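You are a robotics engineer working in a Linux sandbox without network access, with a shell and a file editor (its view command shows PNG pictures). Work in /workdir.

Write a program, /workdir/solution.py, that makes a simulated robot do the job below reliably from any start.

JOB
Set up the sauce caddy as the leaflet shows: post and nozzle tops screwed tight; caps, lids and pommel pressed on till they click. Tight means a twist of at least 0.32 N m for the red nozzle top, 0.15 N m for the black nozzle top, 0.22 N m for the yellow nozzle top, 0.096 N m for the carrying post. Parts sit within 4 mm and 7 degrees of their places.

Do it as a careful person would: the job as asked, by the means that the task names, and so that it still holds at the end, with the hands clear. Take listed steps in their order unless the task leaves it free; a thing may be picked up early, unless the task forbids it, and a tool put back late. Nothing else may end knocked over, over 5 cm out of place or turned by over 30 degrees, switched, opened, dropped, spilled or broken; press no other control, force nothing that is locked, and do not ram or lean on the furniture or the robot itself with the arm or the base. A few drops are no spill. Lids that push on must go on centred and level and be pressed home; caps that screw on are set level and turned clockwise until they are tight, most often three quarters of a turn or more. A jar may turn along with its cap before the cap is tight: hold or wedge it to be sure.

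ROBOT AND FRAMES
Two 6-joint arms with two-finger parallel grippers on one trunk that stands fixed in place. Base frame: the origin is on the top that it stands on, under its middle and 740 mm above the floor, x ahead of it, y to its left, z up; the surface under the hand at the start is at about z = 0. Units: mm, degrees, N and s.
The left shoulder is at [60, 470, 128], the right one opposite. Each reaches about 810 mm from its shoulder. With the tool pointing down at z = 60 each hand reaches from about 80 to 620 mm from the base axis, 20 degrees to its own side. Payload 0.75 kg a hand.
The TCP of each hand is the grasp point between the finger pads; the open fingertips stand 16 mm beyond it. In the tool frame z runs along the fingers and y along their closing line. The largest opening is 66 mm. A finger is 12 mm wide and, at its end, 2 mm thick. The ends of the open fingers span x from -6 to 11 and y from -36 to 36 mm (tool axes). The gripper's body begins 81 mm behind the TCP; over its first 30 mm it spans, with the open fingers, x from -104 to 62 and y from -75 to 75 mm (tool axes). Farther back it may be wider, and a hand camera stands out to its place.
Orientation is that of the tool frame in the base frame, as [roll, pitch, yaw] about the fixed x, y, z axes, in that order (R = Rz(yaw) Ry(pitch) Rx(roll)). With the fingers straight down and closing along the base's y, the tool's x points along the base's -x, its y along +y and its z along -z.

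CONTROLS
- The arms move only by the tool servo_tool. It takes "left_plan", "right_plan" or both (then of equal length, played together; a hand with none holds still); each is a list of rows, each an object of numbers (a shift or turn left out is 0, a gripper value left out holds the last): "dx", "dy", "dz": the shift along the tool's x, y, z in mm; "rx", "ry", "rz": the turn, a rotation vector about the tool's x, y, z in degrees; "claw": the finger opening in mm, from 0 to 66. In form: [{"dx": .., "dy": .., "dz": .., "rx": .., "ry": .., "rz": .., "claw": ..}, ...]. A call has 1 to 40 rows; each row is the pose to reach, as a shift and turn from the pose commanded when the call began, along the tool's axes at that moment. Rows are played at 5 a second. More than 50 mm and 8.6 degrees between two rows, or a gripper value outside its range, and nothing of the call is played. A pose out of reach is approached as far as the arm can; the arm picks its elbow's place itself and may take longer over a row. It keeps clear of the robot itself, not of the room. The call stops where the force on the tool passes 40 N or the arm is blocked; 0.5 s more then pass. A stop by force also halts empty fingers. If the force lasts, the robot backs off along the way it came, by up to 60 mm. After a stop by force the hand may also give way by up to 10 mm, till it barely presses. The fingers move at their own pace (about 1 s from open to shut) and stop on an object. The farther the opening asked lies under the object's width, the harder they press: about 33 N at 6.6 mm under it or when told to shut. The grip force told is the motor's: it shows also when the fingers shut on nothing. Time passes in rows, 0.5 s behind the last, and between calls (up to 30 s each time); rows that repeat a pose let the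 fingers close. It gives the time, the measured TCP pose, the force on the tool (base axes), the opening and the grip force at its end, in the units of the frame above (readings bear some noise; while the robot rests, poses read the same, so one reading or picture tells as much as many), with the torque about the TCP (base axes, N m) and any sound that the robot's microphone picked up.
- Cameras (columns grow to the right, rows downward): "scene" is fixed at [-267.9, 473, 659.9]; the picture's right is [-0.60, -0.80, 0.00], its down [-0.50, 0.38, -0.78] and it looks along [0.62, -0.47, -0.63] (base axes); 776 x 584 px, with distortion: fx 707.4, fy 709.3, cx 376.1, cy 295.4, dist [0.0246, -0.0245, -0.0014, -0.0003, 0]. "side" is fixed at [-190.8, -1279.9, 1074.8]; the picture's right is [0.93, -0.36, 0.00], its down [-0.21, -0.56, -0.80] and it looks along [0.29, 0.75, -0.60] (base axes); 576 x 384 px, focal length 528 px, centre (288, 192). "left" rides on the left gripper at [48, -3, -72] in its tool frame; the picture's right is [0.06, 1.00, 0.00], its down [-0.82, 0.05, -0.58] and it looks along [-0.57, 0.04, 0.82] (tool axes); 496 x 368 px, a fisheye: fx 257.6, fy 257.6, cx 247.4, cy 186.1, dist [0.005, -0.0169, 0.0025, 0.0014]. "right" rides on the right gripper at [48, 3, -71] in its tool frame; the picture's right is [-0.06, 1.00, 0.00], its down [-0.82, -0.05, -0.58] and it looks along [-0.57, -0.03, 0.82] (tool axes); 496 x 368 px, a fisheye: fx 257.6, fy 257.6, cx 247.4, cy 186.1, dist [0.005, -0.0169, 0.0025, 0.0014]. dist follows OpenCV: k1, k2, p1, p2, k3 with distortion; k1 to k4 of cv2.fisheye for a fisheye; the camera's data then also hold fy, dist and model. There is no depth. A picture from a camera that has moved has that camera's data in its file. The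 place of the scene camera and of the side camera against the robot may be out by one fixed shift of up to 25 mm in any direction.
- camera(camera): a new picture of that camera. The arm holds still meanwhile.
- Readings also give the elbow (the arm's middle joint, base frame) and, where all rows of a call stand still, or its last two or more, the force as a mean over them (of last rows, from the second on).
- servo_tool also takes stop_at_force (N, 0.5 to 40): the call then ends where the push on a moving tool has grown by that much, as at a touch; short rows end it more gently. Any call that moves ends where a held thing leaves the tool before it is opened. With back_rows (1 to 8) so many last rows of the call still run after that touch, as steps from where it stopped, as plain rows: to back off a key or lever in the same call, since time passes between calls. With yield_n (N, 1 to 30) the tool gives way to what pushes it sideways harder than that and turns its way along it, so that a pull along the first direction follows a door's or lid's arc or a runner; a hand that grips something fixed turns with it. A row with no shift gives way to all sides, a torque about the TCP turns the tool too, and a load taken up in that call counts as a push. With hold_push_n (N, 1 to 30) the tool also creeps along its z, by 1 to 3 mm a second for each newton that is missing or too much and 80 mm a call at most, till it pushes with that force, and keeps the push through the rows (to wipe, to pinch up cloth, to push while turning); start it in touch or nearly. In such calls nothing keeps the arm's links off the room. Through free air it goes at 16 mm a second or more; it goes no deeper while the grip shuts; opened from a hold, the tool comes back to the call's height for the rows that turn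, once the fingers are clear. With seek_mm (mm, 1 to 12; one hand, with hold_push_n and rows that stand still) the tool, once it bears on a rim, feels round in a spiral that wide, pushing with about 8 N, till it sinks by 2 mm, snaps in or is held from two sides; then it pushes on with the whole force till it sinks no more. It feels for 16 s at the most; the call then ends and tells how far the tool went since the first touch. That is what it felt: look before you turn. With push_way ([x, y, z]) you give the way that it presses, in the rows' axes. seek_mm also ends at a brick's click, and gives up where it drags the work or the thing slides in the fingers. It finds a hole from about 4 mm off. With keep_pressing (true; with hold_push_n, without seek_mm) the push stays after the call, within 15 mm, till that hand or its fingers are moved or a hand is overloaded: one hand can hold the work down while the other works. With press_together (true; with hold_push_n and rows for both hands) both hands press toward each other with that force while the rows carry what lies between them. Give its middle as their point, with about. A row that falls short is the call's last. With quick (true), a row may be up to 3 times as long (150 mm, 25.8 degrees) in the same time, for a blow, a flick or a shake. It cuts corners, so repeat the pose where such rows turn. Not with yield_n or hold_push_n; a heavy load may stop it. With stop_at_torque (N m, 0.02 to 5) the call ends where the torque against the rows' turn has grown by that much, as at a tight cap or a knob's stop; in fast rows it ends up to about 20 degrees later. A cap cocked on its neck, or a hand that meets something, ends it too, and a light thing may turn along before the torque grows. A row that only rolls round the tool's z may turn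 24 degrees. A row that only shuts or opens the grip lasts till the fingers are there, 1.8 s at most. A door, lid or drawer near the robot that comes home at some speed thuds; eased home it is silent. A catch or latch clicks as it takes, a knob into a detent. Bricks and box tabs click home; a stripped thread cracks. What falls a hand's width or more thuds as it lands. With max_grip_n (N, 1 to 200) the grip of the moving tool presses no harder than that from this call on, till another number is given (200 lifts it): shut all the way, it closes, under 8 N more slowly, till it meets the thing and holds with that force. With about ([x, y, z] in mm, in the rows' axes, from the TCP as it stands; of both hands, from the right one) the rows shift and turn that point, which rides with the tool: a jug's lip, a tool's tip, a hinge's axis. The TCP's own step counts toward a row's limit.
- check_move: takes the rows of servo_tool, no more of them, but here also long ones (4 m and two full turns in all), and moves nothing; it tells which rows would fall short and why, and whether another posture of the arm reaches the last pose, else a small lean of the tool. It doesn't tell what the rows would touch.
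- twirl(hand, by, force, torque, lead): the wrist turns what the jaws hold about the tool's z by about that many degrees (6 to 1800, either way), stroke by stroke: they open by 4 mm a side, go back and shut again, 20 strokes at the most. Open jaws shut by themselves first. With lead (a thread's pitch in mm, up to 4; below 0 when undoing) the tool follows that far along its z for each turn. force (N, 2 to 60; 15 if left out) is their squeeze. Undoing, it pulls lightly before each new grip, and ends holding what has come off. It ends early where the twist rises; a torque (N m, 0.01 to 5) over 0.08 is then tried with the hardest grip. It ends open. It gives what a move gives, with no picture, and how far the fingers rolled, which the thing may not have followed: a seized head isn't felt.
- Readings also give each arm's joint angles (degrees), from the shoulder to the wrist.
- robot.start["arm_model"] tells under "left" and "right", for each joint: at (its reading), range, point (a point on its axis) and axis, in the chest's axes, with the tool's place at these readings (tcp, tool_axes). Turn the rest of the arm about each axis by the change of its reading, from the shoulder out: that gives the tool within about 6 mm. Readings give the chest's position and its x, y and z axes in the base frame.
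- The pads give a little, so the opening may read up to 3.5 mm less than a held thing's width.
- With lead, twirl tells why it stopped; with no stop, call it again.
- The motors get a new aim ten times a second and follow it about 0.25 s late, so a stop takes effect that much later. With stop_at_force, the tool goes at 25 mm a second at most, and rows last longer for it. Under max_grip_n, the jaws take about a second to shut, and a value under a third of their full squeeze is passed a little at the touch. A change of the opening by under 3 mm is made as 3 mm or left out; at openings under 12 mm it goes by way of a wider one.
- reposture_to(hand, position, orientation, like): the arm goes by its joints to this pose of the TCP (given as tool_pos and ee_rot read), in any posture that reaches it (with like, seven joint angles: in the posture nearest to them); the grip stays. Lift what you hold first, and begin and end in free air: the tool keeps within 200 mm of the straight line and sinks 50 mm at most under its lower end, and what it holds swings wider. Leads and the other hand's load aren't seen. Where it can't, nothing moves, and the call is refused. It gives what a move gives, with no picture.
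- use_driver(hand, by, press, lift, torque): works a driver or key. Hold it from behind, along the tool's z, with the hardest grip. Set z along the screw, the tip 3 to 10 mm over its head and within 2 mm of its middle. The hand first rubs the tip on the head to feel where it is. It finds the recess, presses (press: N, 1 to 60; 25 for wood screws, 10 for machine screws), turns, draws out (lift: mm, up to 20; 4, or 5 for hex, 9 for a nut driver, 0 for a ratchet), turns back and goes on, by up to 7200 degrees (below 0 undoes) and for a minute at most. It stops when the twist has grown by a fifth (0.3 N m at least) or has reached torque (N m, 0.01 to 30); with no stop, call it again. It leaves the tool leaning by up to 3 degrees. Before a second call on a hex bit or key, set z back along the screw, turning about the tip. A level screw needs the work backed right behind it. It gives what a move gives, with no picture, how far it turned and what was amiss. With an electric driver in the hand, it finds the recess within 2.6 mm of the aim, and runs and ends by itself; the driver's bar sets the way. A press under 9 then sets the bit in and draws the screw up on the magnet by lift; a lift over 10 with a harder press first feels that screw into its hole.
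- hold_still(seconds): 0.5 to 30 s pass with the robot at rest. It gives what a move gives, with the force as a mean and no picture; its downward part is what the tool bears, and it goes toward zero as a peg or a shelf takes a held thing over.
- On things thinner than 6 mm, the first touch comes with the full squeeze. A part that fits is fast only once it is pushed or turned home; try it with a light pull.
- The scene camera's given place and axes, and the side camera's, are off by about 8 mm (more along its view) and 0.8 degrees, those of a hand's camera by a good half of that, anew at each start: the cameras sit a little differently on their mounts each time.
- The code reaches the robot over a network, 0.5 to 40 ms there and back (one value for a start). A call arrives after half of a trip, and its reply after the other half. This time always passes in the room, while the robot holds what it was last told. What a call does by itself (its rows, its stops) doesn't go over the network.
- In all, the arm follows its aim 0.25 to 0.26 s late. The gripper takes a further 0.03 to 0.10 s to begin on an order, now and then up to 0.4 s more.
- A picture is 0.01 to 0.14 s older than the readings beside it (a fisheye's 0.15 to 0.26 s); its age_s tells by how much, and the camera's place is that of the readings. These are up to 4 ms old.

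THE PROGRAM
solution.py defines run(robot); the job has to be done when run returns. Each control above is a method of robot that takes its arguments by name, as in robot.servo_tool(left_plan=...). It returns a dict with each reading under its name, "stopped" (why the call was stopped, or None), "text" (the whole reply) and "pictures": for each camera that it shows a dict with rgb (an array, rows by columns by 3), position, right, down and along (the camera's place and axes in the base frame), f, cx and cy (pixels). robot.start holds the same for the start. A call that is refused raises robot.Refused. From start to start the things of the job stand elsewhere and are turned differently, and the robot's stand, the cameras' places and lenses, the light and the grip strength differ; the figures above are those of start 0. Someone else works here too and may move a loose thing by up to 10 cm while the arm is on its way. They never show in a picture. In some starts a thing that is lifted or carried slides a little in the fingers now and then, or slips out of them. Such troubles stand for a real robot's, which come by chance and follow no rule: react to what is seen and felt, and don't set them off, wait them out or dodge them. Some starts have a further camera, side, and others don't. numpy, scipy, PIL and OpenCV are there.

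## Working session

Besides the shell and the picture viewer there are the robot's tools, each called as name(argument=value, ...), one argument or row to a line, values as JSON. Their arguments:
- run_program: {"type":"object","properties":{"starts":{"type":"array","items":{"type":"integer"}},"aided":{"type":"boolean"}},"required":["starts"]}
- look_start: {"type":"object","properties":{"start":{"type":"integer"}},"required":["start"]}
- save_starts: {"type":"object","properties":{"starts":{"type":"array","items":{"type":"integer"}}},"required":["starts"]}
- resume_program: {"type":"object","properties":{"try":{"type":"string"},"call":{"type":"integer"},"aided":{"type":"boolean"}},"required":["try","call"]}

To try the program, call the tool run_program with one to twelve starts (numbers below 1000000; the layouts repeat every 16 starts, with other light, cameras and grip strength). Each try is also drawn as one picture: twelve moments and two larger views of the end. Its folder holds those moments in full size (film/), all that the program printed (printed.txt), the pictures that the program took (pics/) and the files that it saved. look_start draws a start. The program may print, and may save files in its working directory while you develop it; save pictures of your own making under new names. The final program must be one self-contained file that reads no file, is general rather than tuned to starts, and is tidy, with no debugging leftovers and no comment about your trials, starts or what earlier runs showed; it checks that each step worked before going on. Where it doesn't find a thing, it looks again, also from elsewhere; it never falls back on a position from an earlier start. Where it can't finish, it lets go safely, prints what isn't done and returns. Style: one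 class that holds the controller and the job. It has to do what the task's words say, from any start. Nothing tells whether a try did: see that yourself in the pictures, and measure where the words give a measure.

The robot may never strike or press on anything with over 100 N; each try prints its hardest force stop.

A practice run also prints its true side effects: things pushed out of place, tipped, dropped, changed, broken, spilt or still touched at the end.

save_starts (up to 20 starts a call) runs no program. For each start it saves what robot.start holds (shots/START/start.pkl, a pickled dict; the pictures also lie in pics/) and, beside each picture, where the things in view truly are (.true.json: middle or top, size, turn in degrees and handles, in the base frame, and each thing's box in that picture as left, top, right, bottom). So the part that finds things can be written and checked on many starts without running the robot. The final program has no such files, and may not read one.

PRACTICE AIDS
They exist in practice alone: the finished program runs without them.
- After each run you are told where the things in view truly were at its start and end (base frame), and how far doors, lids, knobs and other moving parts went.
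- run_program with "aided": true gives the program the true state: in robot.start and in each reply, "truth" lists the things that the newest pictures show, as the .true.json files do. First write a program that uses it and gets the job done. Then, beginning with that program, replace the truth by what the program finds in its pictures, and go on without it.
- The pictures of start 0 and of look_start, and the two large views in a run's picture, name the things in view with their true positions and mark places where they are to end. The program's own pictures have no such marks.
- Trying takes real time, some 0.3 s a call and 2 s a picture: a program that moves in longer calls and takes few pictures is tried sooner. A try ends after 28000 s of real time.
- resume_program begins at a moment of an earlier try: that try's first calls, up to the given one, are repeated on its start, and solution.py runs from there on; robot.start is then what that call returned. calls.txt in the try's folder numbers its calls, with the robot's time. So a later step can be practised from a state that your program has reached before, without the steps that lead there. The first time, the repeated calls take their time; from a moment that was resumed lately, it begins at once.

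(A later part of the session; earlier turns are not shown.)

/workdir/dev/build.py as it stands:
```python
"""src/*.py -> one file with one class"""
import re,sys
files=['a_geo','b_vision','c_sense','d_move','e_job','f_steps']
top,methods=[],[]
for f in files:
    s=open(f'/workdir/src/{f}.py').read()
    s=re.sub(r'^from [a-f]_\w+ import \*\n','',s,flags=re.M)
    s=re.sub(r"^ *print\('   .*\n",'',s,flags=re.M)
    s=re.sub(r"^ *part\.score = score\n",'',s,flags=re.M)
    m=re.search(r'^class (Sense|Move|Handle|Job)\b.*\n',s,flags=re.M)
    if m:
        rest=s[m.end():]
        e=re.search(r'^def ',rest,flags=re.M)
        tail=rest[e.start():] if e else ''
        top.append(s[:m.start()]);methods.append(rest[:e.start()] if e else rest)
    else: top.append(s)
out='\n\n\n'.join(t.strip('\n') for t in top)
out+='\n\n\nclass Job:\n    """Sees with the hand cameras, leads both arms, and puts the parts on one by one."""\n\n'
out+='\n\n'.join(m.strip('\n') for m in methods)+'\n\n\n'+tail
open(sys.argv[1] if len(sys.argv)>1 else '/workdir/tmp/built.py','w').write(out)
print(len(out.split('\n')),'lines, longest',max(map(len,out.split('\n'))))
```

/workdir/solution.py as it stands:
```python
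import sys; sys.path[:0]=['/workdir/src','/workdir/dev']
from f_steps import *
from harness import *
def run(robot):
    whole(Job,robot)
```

```bash
cd /workdir && export OMP_NUM_THREADS=1 OPENBLAS_NUM_THREADS=1 && cp solution.py tmp/wrapper_backup.py && python dev/build.py /workdir/solution.py && python dev/names.py solution.py; wc solution.py; diff -rq src tmp/src_047
```

```text
2082 lines, longest 116
missing attrs set() | unused methods {'finish'} | unused globals set()
  2081  13199 107335 solution.py
Files src/__pycache__/b_vision.cpython-313.pyc and tmp/src_047/__pycache__/b_vision.cpython-313.pyc differ
Files src/__pycache__/e_job.cpython-313.pyc and tmp/src_047/__pycache__/e_job.cpython-313.pyc differ
Files src/__pycache__/f_steps.cpython-313.pyc and tmp/src_047/__pycache__/f_steps.cpython-313.pyc differ
```

```bash
cd /workdir && sed -n 1,520p solution.py
```

```text
"""Sets up the sauce caddy: post, bottles, nozzle tops, tip caps, pots, lids, spoons, pommel.

Lengths are in mm and angles in degrees. Places are given in the caddy's frame: its origin lies
on the table under the stud, and its axes are those of the base.
"""
import contextlib
import itertools
from types import SimpleNamespace

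import cv2
import numpy as np
from scipy.sparse.csgraph import dijkstra
from scipy.spatial.transform import Rotation

SIDE = {'left': 1, 'right': -1}
OTHER = {'left': 'right', 'right': 'left'}
EX, EY, EZ = np.eye(3)
DOWN = np.diag([-1.0, 1.0, -1.0])
JOINT_LOW = np.array([-120, -95, 17, -150, 12, -170])
JOINT_HIGH = np.array([120, 66, 165, 150, 121, 170])
LINKS = np.array([0 * EZ, 0 * EZ, (59.55, 0, 300), 300 * EZ, 0 * EZ, 0 * EZ, 200 * EZ])
OPEN = 66.0


# ---------------------------------------------------------------- poses and arms

def unit(v):
    return v / (np.linalg.norm(v, axis=-1, keepdims=True) + 1e-12)


def turn(vector):
    """Rotation matrices of rotation vectors."""
    v = np.radians(np.asarray(vector, float))
    angle = np.linalg.norm(v, axis=-1)[..., None, None] / np.pi
    skew = np.cross(np.eye(3), v[..., None, :])
    return np.eye(3) + np.sinc(angle) * skew + np.sinc(angle / 2) ** 2 / 2 * skew @ skew


def about(axis, angle):
    return turn(np.asarray(angle, float)[..., None] * axis)


def turn_vector(rotation):
    return Rotation.from_matrix(rotation).as_rotvec(degrees=True)


def swing(a, b):
    """The least rotation that takes direction a to direction b."""
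    normal = np.cross(a, b)
    size = np.linalg.norm(normal)
    return about(normal / size if size > 1e-9 else EX, np.degrees(np.arctan2(size, a @ b)))


def pose(place=(0, 0, 0), rotation=np.eye(3)):
    shape = np.broadcast_shapes(np.shape(place)[:-1], np.shape(rotation)[:-2])
    out = np.zeros(shape + (4, 4))
    out[..., :3, :3], out[..., :3, 3], out[..., 3, 3] = rotation, place, 1
    return out


def inverse(frame):
    back = np.swapaxes(frame[..., :3, :3], -1, -2)
    return pose(-(back @ frame[..., :3, 3:])[..., 0], back)


def carry(frame, points):
    return points @ np.swapaxes(frame[..., :3, :3], -1, -2) + frame[..., None, :3, 3]


def nudged(frame, twist):
    """The frame shifted, and turned about its own origin, along the outer axes."""
    return pose(frame[..., :3, 3] + twist[..., :3], turn(twist[..., 3:]) @ frame[..., :3, :3])


def twist_between(a, b):
    rotation = b[..., :3, :3] @ np.swapaxes(a[..., :3, :3], -1, -2)
    angles = turn_vector(rotation.reshape(-1, 3, 3)).reshape(rotation.shape[:-1])
    return np.concatenate([b[..., :3, 3] - a[..., :3, 3], angles], -1)


def raised(frame, height):
    return pose(np.asarray(height, float)[..., None] * EZ) @ frame


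def facing(yaw, lean=0.0):
    """A tool that points down, leans by lean toward yaw, and whose camera looks toward yaw."""
    return about(EZ, yaw) @ about(EY, -np.asarray(lean, float)) @ DOWN


def level_grid(radius, step):
    count = int(radius / step)
    return step * np.mgrid[-count:count + 1, -count:count + 1, 0:1].reshape(3, -1).T


def level_distance(a, b):
    return np.linalg.norm((a - b)[..., :2], axis=-1)


def shoulder(hand):
    return np.array([60.0, 470.0 * SIDE[hand], 128.0])


def arm_points(hand, q):
    """Elbow, wrist and tool axes at the joint angles q."""
    s = -SIDE[hand]
    upper = about(EZ, s * q[..., 0]) @ about(EY, q[..., 1])
    fore = upper @ about(EY, q[..., 2])
    elbow = shoulder(hand) + upper @ LINKS[2]
    tool = fore @ about(EZ, s * q[..., 3]) @ about(EY, q[..., 4]) @ about(EZ, s * q[..., 5])
    return elbow, elbow + 300 * fore[..., 2], tool


def forward(hand, q):
    _, wrist, tool = arm_points(hand, q)
    return pose(wrist + 200 * tool[..., 2], tool)


def flawed(hand, q, flaws):
    """The tool's pose on an arm whose seven links are each shifted and tilted a little."""
    s, flaws = -SIDE[hand], flaws.reshape(flaws.shape[:-1] + (7, 6))
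    links = pose(LINKS + flaws[..., :3], turn(flaws[..., 3:]))
    joints = pose(rotation=turn(q[..., None] * np.array([s * EZ, EY, EY, s * EZ, EY, s * EZ])))
    frame = pose(shoulder(hand)) @ links[..., 0, :, :]
    for k in range(6):
        frame = frame @ joints[..., k, :, :] @ links[..., k + 1, :, :]
    return frame


def backward(hand, frame):
    """Joint angles for tool poses, elbow up; the elbow is straight where the arm is too short."""
    s, upper, kink = -SIDE[hand], np.hypot(59.55, 300), np.degrees(np.arctan2(59.55, 300))
    x, y, z = np.moveaxis(frame[..., :3, 3] - 200 * frame[..., :3, 2] - shoulder(hand), -1, 0)
    cosine = (x * x + y * y + z * z - upper ** 2 - 300 ** 2) / (600 * upper)
    bend = np.arccos(np.clip(cosine, -1, 1))
    waist = np.degrees(np.arctan2(y, x))
    lift = np.degrees(np.arctan2(np.hypot(x, y), z)
                      - np.arctan2(300 * np.sin(bend), upper + 300 * np.cos(bend)))
    bend = np.degrees(bend)
    w = np.swapaxes(about(EZ, waist) @ about(EY, lift + bend), -1, -2) @ frame[..., :3, :3]
    wrist = np.degrees([s * np.arctan2(w[..., 1, 2], w[..., 0, 2]),
                        np.arccos(np.clip(w[..., 2, 2], -1, 1)),
                        s * np.arctan2(w[..., 2, 1], -w[..., 2, 0])])
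    return np.stack([s * waist, lift - kink, bend + kink, *wrist], -1)


def joint_room(q):
    """How far the tightest joint is from its limit; negative for a pose out of reach."""
    return np.minimum(q - JOINT_LOW, JOINT_HIGH - q).min(-1)


# ---------------------------------------------------------------- shapes

CIRCLE = about(EZ, np.arange(0, 360, 9.0))[..., 0]


def lathe(*profile):
    """Corners of a convex body of revolution, from (radius, height) pairs."""
    return np.vstack([radius * CIRCLE + height * EZ for radius, height in profile])


def block(low, high):
    return np.array(np.meshgrid(*zip(low, high)), float).reshape(3, -1).T


BALL = lathe((0.5, -0.9), (1, -0.35), (1, 0.35), (0.5, 0.9))[::3]
TRAY = block((-99.8, -385.0, 2.6), (189.9, 394.7, 11.6))
PLATE = block((-84.7, -146.6, 14), (84.7, 156.7, 14))
TRAY_FLOOR, PLATE_TOP = 9.0, 15.0

# Each kind of part: its convex pieces as (radius, height) profiles.
PROFILES = {
    'post': [[(9, 0), (9, 158)], [(4.7, 158), (4.7, 170), (3.7, 171)]],
    'bottle': [[(22, 0), (23.8, 1.5), (23.8, 90), (16.3, 98.6)], [(15.8, 98), (15.8, 114)]],
    'nozzle': [[(19.6, 0), (19.9, 14.7), (18.2, 16)], [(7.9, 15.3), (3.8, 27.8)],
               [(3.8, 27.8), (3.8, 40.6), (2.4, 44)]],
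    'cap': [[(6, 0), (7, 1), (7, 16.8), (5.9, 17.7)]],
    'pot': [[(24.6, 0), (24.9, 44)]],
    'lid': [[(28.2, 0), (28.5, 10.6), (26.7, 12)]],
    'spoon': [[(3.7, 0), (3.7, 70)], [(2, 67.5), (7.4, 71.5), (11, 80), (11, 88), (7.4, 96.5), (2, 101)]],
    'pommel': [[(12.8, 0), (12.8, 14)], [(13, 14), (18.7, 18.3), (18.9, 27.7), (13.3, 32.8)]]}
BODIES = {kind: [lathe(*piece) for piece in pieces] for kind, pieces in PROFILES.items()}
BODIES['spoon'][1][:, 0] = BODIES['spoon'][1][:, 0] / 3 - 1.5
HEIGHT = {kind: pieces[-1][-1][1] for kind, pieces in PROFILES.items()}
RADIUS = {kind: max(r for piece in pieces for r, _ in piece) for kind, pieces in PROFILES.items()}

# Each colour: the mix of red, green and blue that shows its edges; hue, saturation, value.
COLOURS = {
    'red': ((1, -1.1, 0), (-20, 15), (0.38, 1), (25, 999)),
    'orange': ((1, -1.1, 0), (13, 32), (0.45, 1), (40, 999)),
    'brown': ((1, -1.25, 0), (18, 36), (0.36, 0.75), (40, 175)),
    'yellow': ((0.39, 0.39, -1), (33, 54), (0.45, 1), (25, 999)),
    'green': ((-0.94, 1, 0), (72, 170), (0.22, 1), (15, 999)),
    'blue': ((-1, 0, 1), (195, 245), (0.12, 1), (20, 190)),
    'black': ((-1 / 6, -1 / 6, -1 / 6), (-60, 300), (0, 0.5), (0, 92)),
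    'grey': ((0.2, 0.2, 0.4), (-60, 300), (0, 0.3), (60, 999))}
TRAY_COLOUR = np.array([210.0, 198.0, 160.0])


def skin(kind, step, stride):
    """Points all over a part."""
    return np.vstack([lathe(*np.linspace(a, b, 2 + int(b[1] - a[1]) // step))[::stride]
                      for piece in PROFILES[kind] for a, b in zip(piece, piece[1:])])


def floor_at(points):
    """Height of the table, tray or plate under points."""
    height, x, y = 0.0, points[..., 0], points[..., 1]
    for (low, *_, high), top in ((TRAY, TRAY_FLOOR), (PLATE, PLATE_TOP)):
        height = np.where((x > low[0]) & (x < high[0]) & (y > low[1]) & (y < high[1]), top, height)
    return height


def middle(part, frame=None):
    return carry(part.frame if frame is None else frame, HEIGHT[part.kind] / 2 * EZ[None])[0]


def bodies(part, frame=None):
    return [carry(part.frame if frame is None else frame, b) for b in BODIES[part.kind]]


def upright(axis):
    """The axes of a part whose z is axis and whose y is level."""
    heading = np.degrees(np.arctan2(axis[1], axis[0]))
    return about(EZ, heading) @ about(EY, np.degrees(np.arccos(np.clip(axis[2], -1, 1))))


def resting(kind, spots, axis):
    """Poses of a part that rests on the floor, its middle over spots and its axis as given."""
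    rotation = upright(axis)
    corners = (np.vstack(BODIES[kind]) - HEIGHT[kind] / 2 * EZ) @ rotation.T
    height = floor_at(spots) - corners[:, 2].min()
    return pose(spots * [1, 1, 0] + height[..., None] * EZ - HEIGHT[kind] / 2 * axis, rotation)


# Outline of the +y finger as its camera sees it, with the jaws shut: start, end, samples.
FINGER_EDGES = [((15.29, 17.61, -20), (8.44, 2.56, 14.2), 16),
                ((3.38, 0.0, 15.74), (0.07, 0.0, 15.64), 6),
                ((-2.54, 0.22, 12.97), (-25.58, 6.67, -50), 24)]
FINGER_BODY = [np.array([(8, 1.5, 17), (5, 0, 16), (-1.6, 0, 16), (-30, 7.5, -62), (-30, 30, -62),
                         (20, 28, -44), (20, 5, -44)], float),
               block((-30, 7.5, -75), (30, 32, -44))]


# ---------------------------------------------------------------- pictures

def project(view, points):
    """Pixels of points in a fisheye view."""
    c = (points - view.camera[:3, 3]) @ view.camera[:3, :3]
    radius = np.hypot(c[..., 0], c[..., 1]) + 1e-9
    angle = np.arctan2(radius, c[..., 2])
    bent = angle * np.polyval(view.lens, np.minimum(angle, 1.4) ** 2)
    return view.centre + view.focus * c[..., :2] * (bent / radius)[..., None]


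def sample(image, pixels, smooth=False):
    """Values of an image at pixels; zero outside of it."""
    flat = pixels.reshape(-1, 2).astype(np.float32)
    grid = np.resize(flat, (len(flat) // 1000 + 1, 1000, 2))
    values = cv2.remap(image, grid, None, cv2.INTER_LINEAR if smooth else cv2.INTER_NEAREST)
    return values.ravel()[:len(flat)].reshape(pixels.shape[:-1])


def outline(view, corners, step=3.0):
    """Points on the outline of a convex body, about step pixels apart, and their tangents."""
    rays = unit(corners - view.camera[:3, 3])
    below = (rays[:, 2] < -0.02).all()
    frame = swing(EZ, unit(np.array([1e-3, 0, -1])) if below else unit(rays.mean(0)))
    local = rays @ frame
    if local[:, 2].min() < 0.015:
        return np.zeros((0, 3)), np.zeros((0, 3))
    flat = (1000 * local[:, :2] / local[:, 2:]).astype(np.float32)
    first = cv2.convexHull(flat, returnPoints=False)[:, 0]
    second = np.roll(first, -1)
    lengths = np.linalg.norm(rays[first] - rays[second], axis=1) * view.focus[0]
    ends = np.cumsum(lengths)
    along = np.arange(step / 2, ends[-1], step)
    side = np.searchsorted(ends, along)
    a, b = corners[first[side]], corners[second[side]]
    share = 1 - (ends[side] - along) / lengths[side]
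    near, far = (np.linalg.norm(end - view.camera[:3, 3], axis=1) for end in (a, b))
    share = share * near / (share * near + (1 - share) * far)
    return a + (b - a) * share[:, None], unit(b - a)


def silhouette(view, bodies, grow=0):
    """Mask of the pixels that convex bodies cover."""
    mask = np.zeros(view.rgb.shape[:2], np.uint8)
    for corners in bodies:
        points = outline(view, corners, 2.0)[0]
        points = points[unit(points - view.camera[:3, 3]) @ view.camera[:3, 2] > -0.3]
        if len(points) > 2:
            cv2.fillPoly(mask, [np.round(16 * project(view, points)).astype(np.int32)], 1, shift=4)
    return cv2.dilate(mask, np.ones((2 * grow + 1,) * 2, np.uint8))


def find_edges(view, points, tangents, image, usable, reach, contrast, either=False):
    """Looks across an outline for the place where the image falls off, or either falls or rises.

    Gives the points whose edge was found, how far outside it lies in pixels, and by how many
    pixels a shift of the point would move it outward.
    """
    if not len(points):
        return np.zeros((0, 3)), np.zeros(0), np.zeros((0, 3))
    pixels = project(view, points)
    slopes = np.stack([project(view, points + 0.05 * e) - pixels for e in np.eye(3)], -1) / 0.05
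    normals = unit((slopes @ tangents[..., None])[..., 0])[:, ::-1] * [1, -1]
    steps = np.arange(-reach - 2, reach + 2.01, 0.5)
    across = pixels[:, None] + steps[:, None] * normals[:, None]
    kernel = np.array([[1, 1, 1, 0.6, 0, -0.6, -1, -1, -1]]) / 3.6
    fall = cv2.filter2D(sample(image, across, True), -1, kernel)[:, 4:-4]
    seen = sample(usable, across) > 0
    fall, steps = (abs(fall) if either else fall) * (seen[:, :-8] & seen[:, 8:]), steps[4:-4]
    peak = np.zeros_like(fall, bool)
    peak[:, 1:-1] = (fall[:, 1:-1] >= fall[:, :-2]) & (fall[:, 1:-1] >= fall[:, 2:])
    best = np.argmax(peak * fall * np.exp(-0.35 * (steps / reach) ** 2), 1).clip(1, len(steps) - 2)
    rows = np.arange(len(best))
    a, b, c = (fall[rows, best + k] for k in (-1, 0, 1))
    offsets = steps[best] + 0.25 * np.clip((a - c) / (a - 2 * b + c - 1e-9), -2, 2)
    found = peak[rows, best] & (b > contrast) & (a > 0) & (c > 0)
    return points[found], offsets[found], (normals[:, None] @ slopes)[found, 0]


def edge_equations(edges, pivot, spread):
    """Robust normal equations for the twist about pivot that lays outlines on their edges."""
    points, offsets, slopes = (np.concatenate(column) for column in zip(*edges))
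    jacobian = np.hstack([slopes, np.radians(np.cross(points - pivot, slopes))])
    trust = 1 / (1 + (offsets / spread) ** 2) ** 2
    weighted = jacobian.T * trust / spread ** 2
    return weighted @ jacobian, weighted @ offsets, int((abs(offsets) < 1).sum())


def channel(view, mix):
    return cv2.GaussianBlur(view.rgb.astype(np.float32) @ np.float32(mix), (0, 0), 0.5)


YELLOWNESS, DARKNESS = np.array([0.5, 0.5, -1]), np.array([-1, -1, -1]) / 6


def finger_outline(gap):
    points, tangents = [], []
    for side in (1, -1):
        for start, end, count in FINGER_EDGES:
            points.append((np.linspace(start, end, count) + gap / 2 * EY) * [1, side, 1])
            tangents.append(np.tile(unit(np.subtract(start, end)) * [side, 1, side], (count, 1)))
    return np.vstack(points), np.vstack(tangents)


def finger_bodies(gap):
    return [(corners + gap / 2 * EY) * [1, side, 1] for corners in FINGER_BODY for side in (1, -1)]


def fit_mount(view, mount):
    """The camera's pose in the tool frame, from the outline of the fingers."""
    view = SimpleNamespace(**{**vars(view), 'camera': mount})
    dark, usable = channel(view, DARKNESS), np.ones(view.rgb.shape[:2], np.uint8)
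    points, tangents = finger_outline(view.gap)
    along = unit(project(view, points + tangents) - project(view, points))
    outward = 4 * along[:, ::-1] * [1, -1]
    shifts = np.mgrid[-20:20.1:1.5, -20:20.1:1.5, -15:15.1:3].reshape(3, -1).T @ mount[:3, :3].T
    pixels = project(view, points - shifts[:, None])
    fall = sample(dark, pixels - outward) - sample(dark, pixels + outward)
    view.camera = pose(shifts[np.clip(fall, -10, 25).sum(1).argmax()]) @ mount
    prior = np.diag(1 / np.array([8, 8, 8, 0.4, 0.4, 0.4]) ** 2)
    for reach in (10, 8, 6, 4, 3, 3):
        edges = [find_edges(view, points, tangents, dark, usable, reach, 10)]
        weight, pull, _ = edge_equations(edges, view.camera[:3, 3], reach / 4)
        pull = -pull + prior @ twist_between(view.camera, mount)
        view.camera = nudged(view.camera, np.linalg.solve(weight + prior, pull))
    return view.camera


def search_tray(view):
    """The level shift of the camera that lays the tray's pattern best on the picture."""
    cell, reach = 5.0, 36
    x, y = np.meshgrid(np.arange(-330, 420, cell), np.arange(-630, 630, cell), indexing='ij')
    pixels = project(view, np.stack([x, y, np.full_like(x, TRAY_FLOOR)], -1))
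    tint = channel(view, YELLOWNESS) / (channel(view, -2 * DARKNESS) + 30)
    seen = sample(view.free, pixels) > 0
    tint = sample(tint, pixels)
    tint = np.clip(tint, *np.percentile(tint[seen], [15, 92]))
    tint = (tint - tint[seen].mean()) * seen
    inside = [(x > b[0, 0]) & (x < b[-1, 0]) & (y > b[0, 1]) & (y < b[-1, 1]) for b in (TRAY, PLATE)]
    pattern = np.float32(inside[0] & ~inside[1])[reach:-reach, reach:-reach]
    match = cv2.matchTemplate(np.float32(tint), pattern, cv2.TM_CCORR)
    return -cell * np.append(np.array(np.unravel_index(match.argmax(), match.shape)) - reach, 0)


def search_plate(view, usable, plate):
    """The plate's pose after the level shift that lays its outline best on the picture.

    Only edges that the camera stands over count; gives None where it shows too little of them.
    """
    points, tangents = outline(view, carry(plate, PLATE), 4.0)
    outward, rays = np.cross(tangents, EZ), view.camera[:3, 3] - points
    outward *= np.sign(np.sum(outward * (points - plate[:3, 3]), axis=1))[:, None]
    plain = np.maximum(np.sum(rays * outward, axis=1) / 0.2, np.hypot(*rays[:, :2].T) / 1.3) < rays[:, 2]
    if not plain.any():
        return None
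    points, outward = points[plain], outward[plain]
    yellow, shifts = channel(view, YELLOWNESS), level_grid(24, 1.5)
    inside, outside = (project(view, points + (shifts @ outward.T + k)[..., None] * outward) for k in (-2, 2))
    rise = np.clip((sample(yellow, outside, True) - sample(yellow, inside, True)) / 14, -1, 1)
    votes = (rise ** 3 * sample(usable, inside) * sample(usable, outside)).sum(1)
    best = (votes - np.sum(4 * (abs(shifts) > 0) + 0.4 * abs(shifts), axis=1)).argmax()
    return pose(shifts[best]) @ plate if votes[best] >= 8 else None


def fit_camera(view, usable, plate, spread, reaches):
    """Moves the view's camera, and the caddy's plate, till tray and plate lie on their edges.

    spread tells how far the camera may shift and turn, and the plate slide and turn. Gives the
    plate's pose, the information that the edges hold on the camera, and how many of them agree.
    """
    yellow, starts = channel(view, YELLOWNESS), (view.camera, plate)
    prior, level = np.diag(1 / np.square(spread)), np.eye(6)[:, [0, 1, 5]]
    for reach in reaches:
        eye, sliding = view.camera[:3, 3], level.copy()
        sliding[:3, 2] = np.radians(np.cross(EZ, eye - plate[:3, 3]))
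        weight, pull, agree = np.zeros((9, 9)), np.zeros(9), 0
        for body, sign, share in ((TRAY, 1, 0), (carry(plate, PLATE), -1, 1)):
            edges = find_edges(view, *outline(view, body, 4.0), sign * yellow, usable, reach, 7)
            own_weight, own_pull, count = edge_equations([edges], eye, reach / 4)
            effect = np.hstack([-np.eye(6), share * sliding])
            weight += effect.T @ own_weight @ effect
            pull, agree = pull + effect.T @ own_pull, agree + count
        back = np.append(twist_between(view.camera, starts[0]), twist_between(plate, starts[1]) @ level)
        step = np.linalg.solve(weight + prior, pull + prior @ back)
        view.camera, plate = nudged(view.camera, step[:6]), nudged(plate, level @ step[6:])
    return plate, weight[:6, :6], agree


def colour_mask(view, colour):
    if colour not in view.masks:
        smooth = cv2.GaussianBlur(view.rgb, (0, 0), 0.7) * np.float32(view.gain)
        view.hsv = cv2.cvtColor(smooth, cv2.COLOR_RGB2HSV)
        view.hsv[..., 0] = (view.hsv[..., 0] + 60) % 360 - 60
        low, high = np.array(COLOURS[colour][1:]).T
        view.masks[colour] = np.uint8(((view.hsv >= low) & (view.hsv <= high)).all(-1))
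    return view.masks[colour]


def shaded(view, pieces, usable):
    """A copy of the view in which black means dark for the light that falls around these bodies."""
    black, shape = colour_mask(view, 'black'), silhouette(view, pieces)
    light, wide = view.hsv[..., 2], cv2.dilate(shape, np.ones((25, 25), np.uint8))
    inside, around = light[(wide & usable & black) > 0], light[((wide - shape) & usable) > 0]
    if len(inside) > 20 and len(around) > 20:
        black = black & (light < 0.45 * np.percentile(inside, 20) + 0.55 * np.median(around))
    return SimpleNamespace(**{**vars(view), 'masks': {'black': black}})


def agreement(part, frame, views, usables):
    """How well a part at this pose explains the patch of its colour: 1 at best."""
    hits, counts, size = np.zeros(2), np.zeros(2), 0
    for view, usable in zip(views, usables):
        shape, colour = silhouette(view, bodies(part, frame)), colour_mask(view, part.colour)
        inner = cv2.erode(shape, np.ones((3, 3), np.uint8))
        near, far = (cv2.dilate(shape, np.ones((k, k), np.uint8)) for k in (3, 9))
        for k, zone in enumerate((inner & usable, (far - near) & usable)):
            hits[k] += np.count_nonzero(zone & colour)
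            counts[k] += np.count_nonzero(zone)
        size += np.count_nonzero(inner)
    inside, around = hits / (counts + 5)
    return (inside - around) * min(1.0, 4 * counts[0] / (size + 1))


def outer_outline(view, pieces, step):
    """The outline of several convex pieces together."""
    outlines = []
    for k, piece in enumerate(pieces):
        points, tangents = outline(view, piece, step)
        outer = sample(silhouette(view, pieces[:k] + pieces[k + 1:]), project(view, points)) == 0
        outlines.append((points[outer], tangents[outer]))
    return [np.vstack(column) for column in zip(*outlines)]


def best_trial(part, trials, views, usables, doubts=0.0):
    """Of poses that lie close together, the one whose outline best encloses the part's colour."""
    central = np.linalg.norm(trials - trials.mean(0), axis=(1, 2)).argmin()
    frame, scores = trials[central], np.zeros(len(trials)) - doubts
    for view, usable in zip(views, usables):
        points, tangents = outer_outline(view, bodies(part, frame), 3.0)
        if len(points) > 8:
            chosen = np.linspace(0, len(points) - 1, min(len(points), 70)).astype(int)
            points, rays = points[chosen], points[chosen] - view.camera[:3, 3]
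            pixel = np.linalg.norm(rays, axis=1)[:, None] / view.focus[0]
            outward = unit(np.cross(tangents[chosen], rays)) * np.maximum(0.9, 1.2 * pixel)
            vote = np.float32(usable) * (np.float32(colour_mask(view, part.colour)) * 2 - 1)
            for out in (-2.5, -1, 1, 2.5):
                probes = carry(trials @ inverse(frame), points + out * outward)
                scores -= np.sign(out) * sample(vote, project(view, probes)).mean(1) / 4
    return scores.max(), trials[scores.argmax()]


def fit_part(part, frame, views, usables, spread, axes=np.eye(3), reaches=(6, 4, 3, 3), pivot=None):
    """The pose near frame that lays the part's outline on its edges, and the share that agrees.

    spread tells how far it may shift along and turn about the given axes.
    """
    both = np.kron(np.eye(2), axes)
    prior = both @ np.diag(1 / np.square(spread)) @ both.T
    images = [channel(view, COLOURS[part.colour][0] * view.gain) for view in views]
    offset = pose(EZ * HEIGHT[part.kind] / 2 if pivot is None else pivot)
    start = centre = frame @ offset
    for reach in reaches:
        pieces, edges, seen = bodies(part, centre @ inverse(offset)), [], 0
        for view, image, usable in zip(views, images, usables):
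            points, tangents = outer_outline(view, pieces, 2.5)
            edges.append(find_edges(view, points, tangents, image, usable, reach, 7,
                                    part.colour == 'grey'))
            seen += np.count_nonzero(sample(cv2.erode(usable, np.ones((5, 5))), project(view, points)))
        weight, pull, agree = edge_equations(edges, centre[:3, 3], reach / 4)
        pull = pull + prior @ twist_between(centre, start)
        centre = nudged(centre, np.linalg.solve(weight + prior, pull))
    return centre @ inverse(offset), agree / (seen + 5)


def near_end(frame, view, usable):
    """Of a cap's end that faces the camera: its outward direction, how squarely it is seen, and
    how light its middle is beside its brim."""
```

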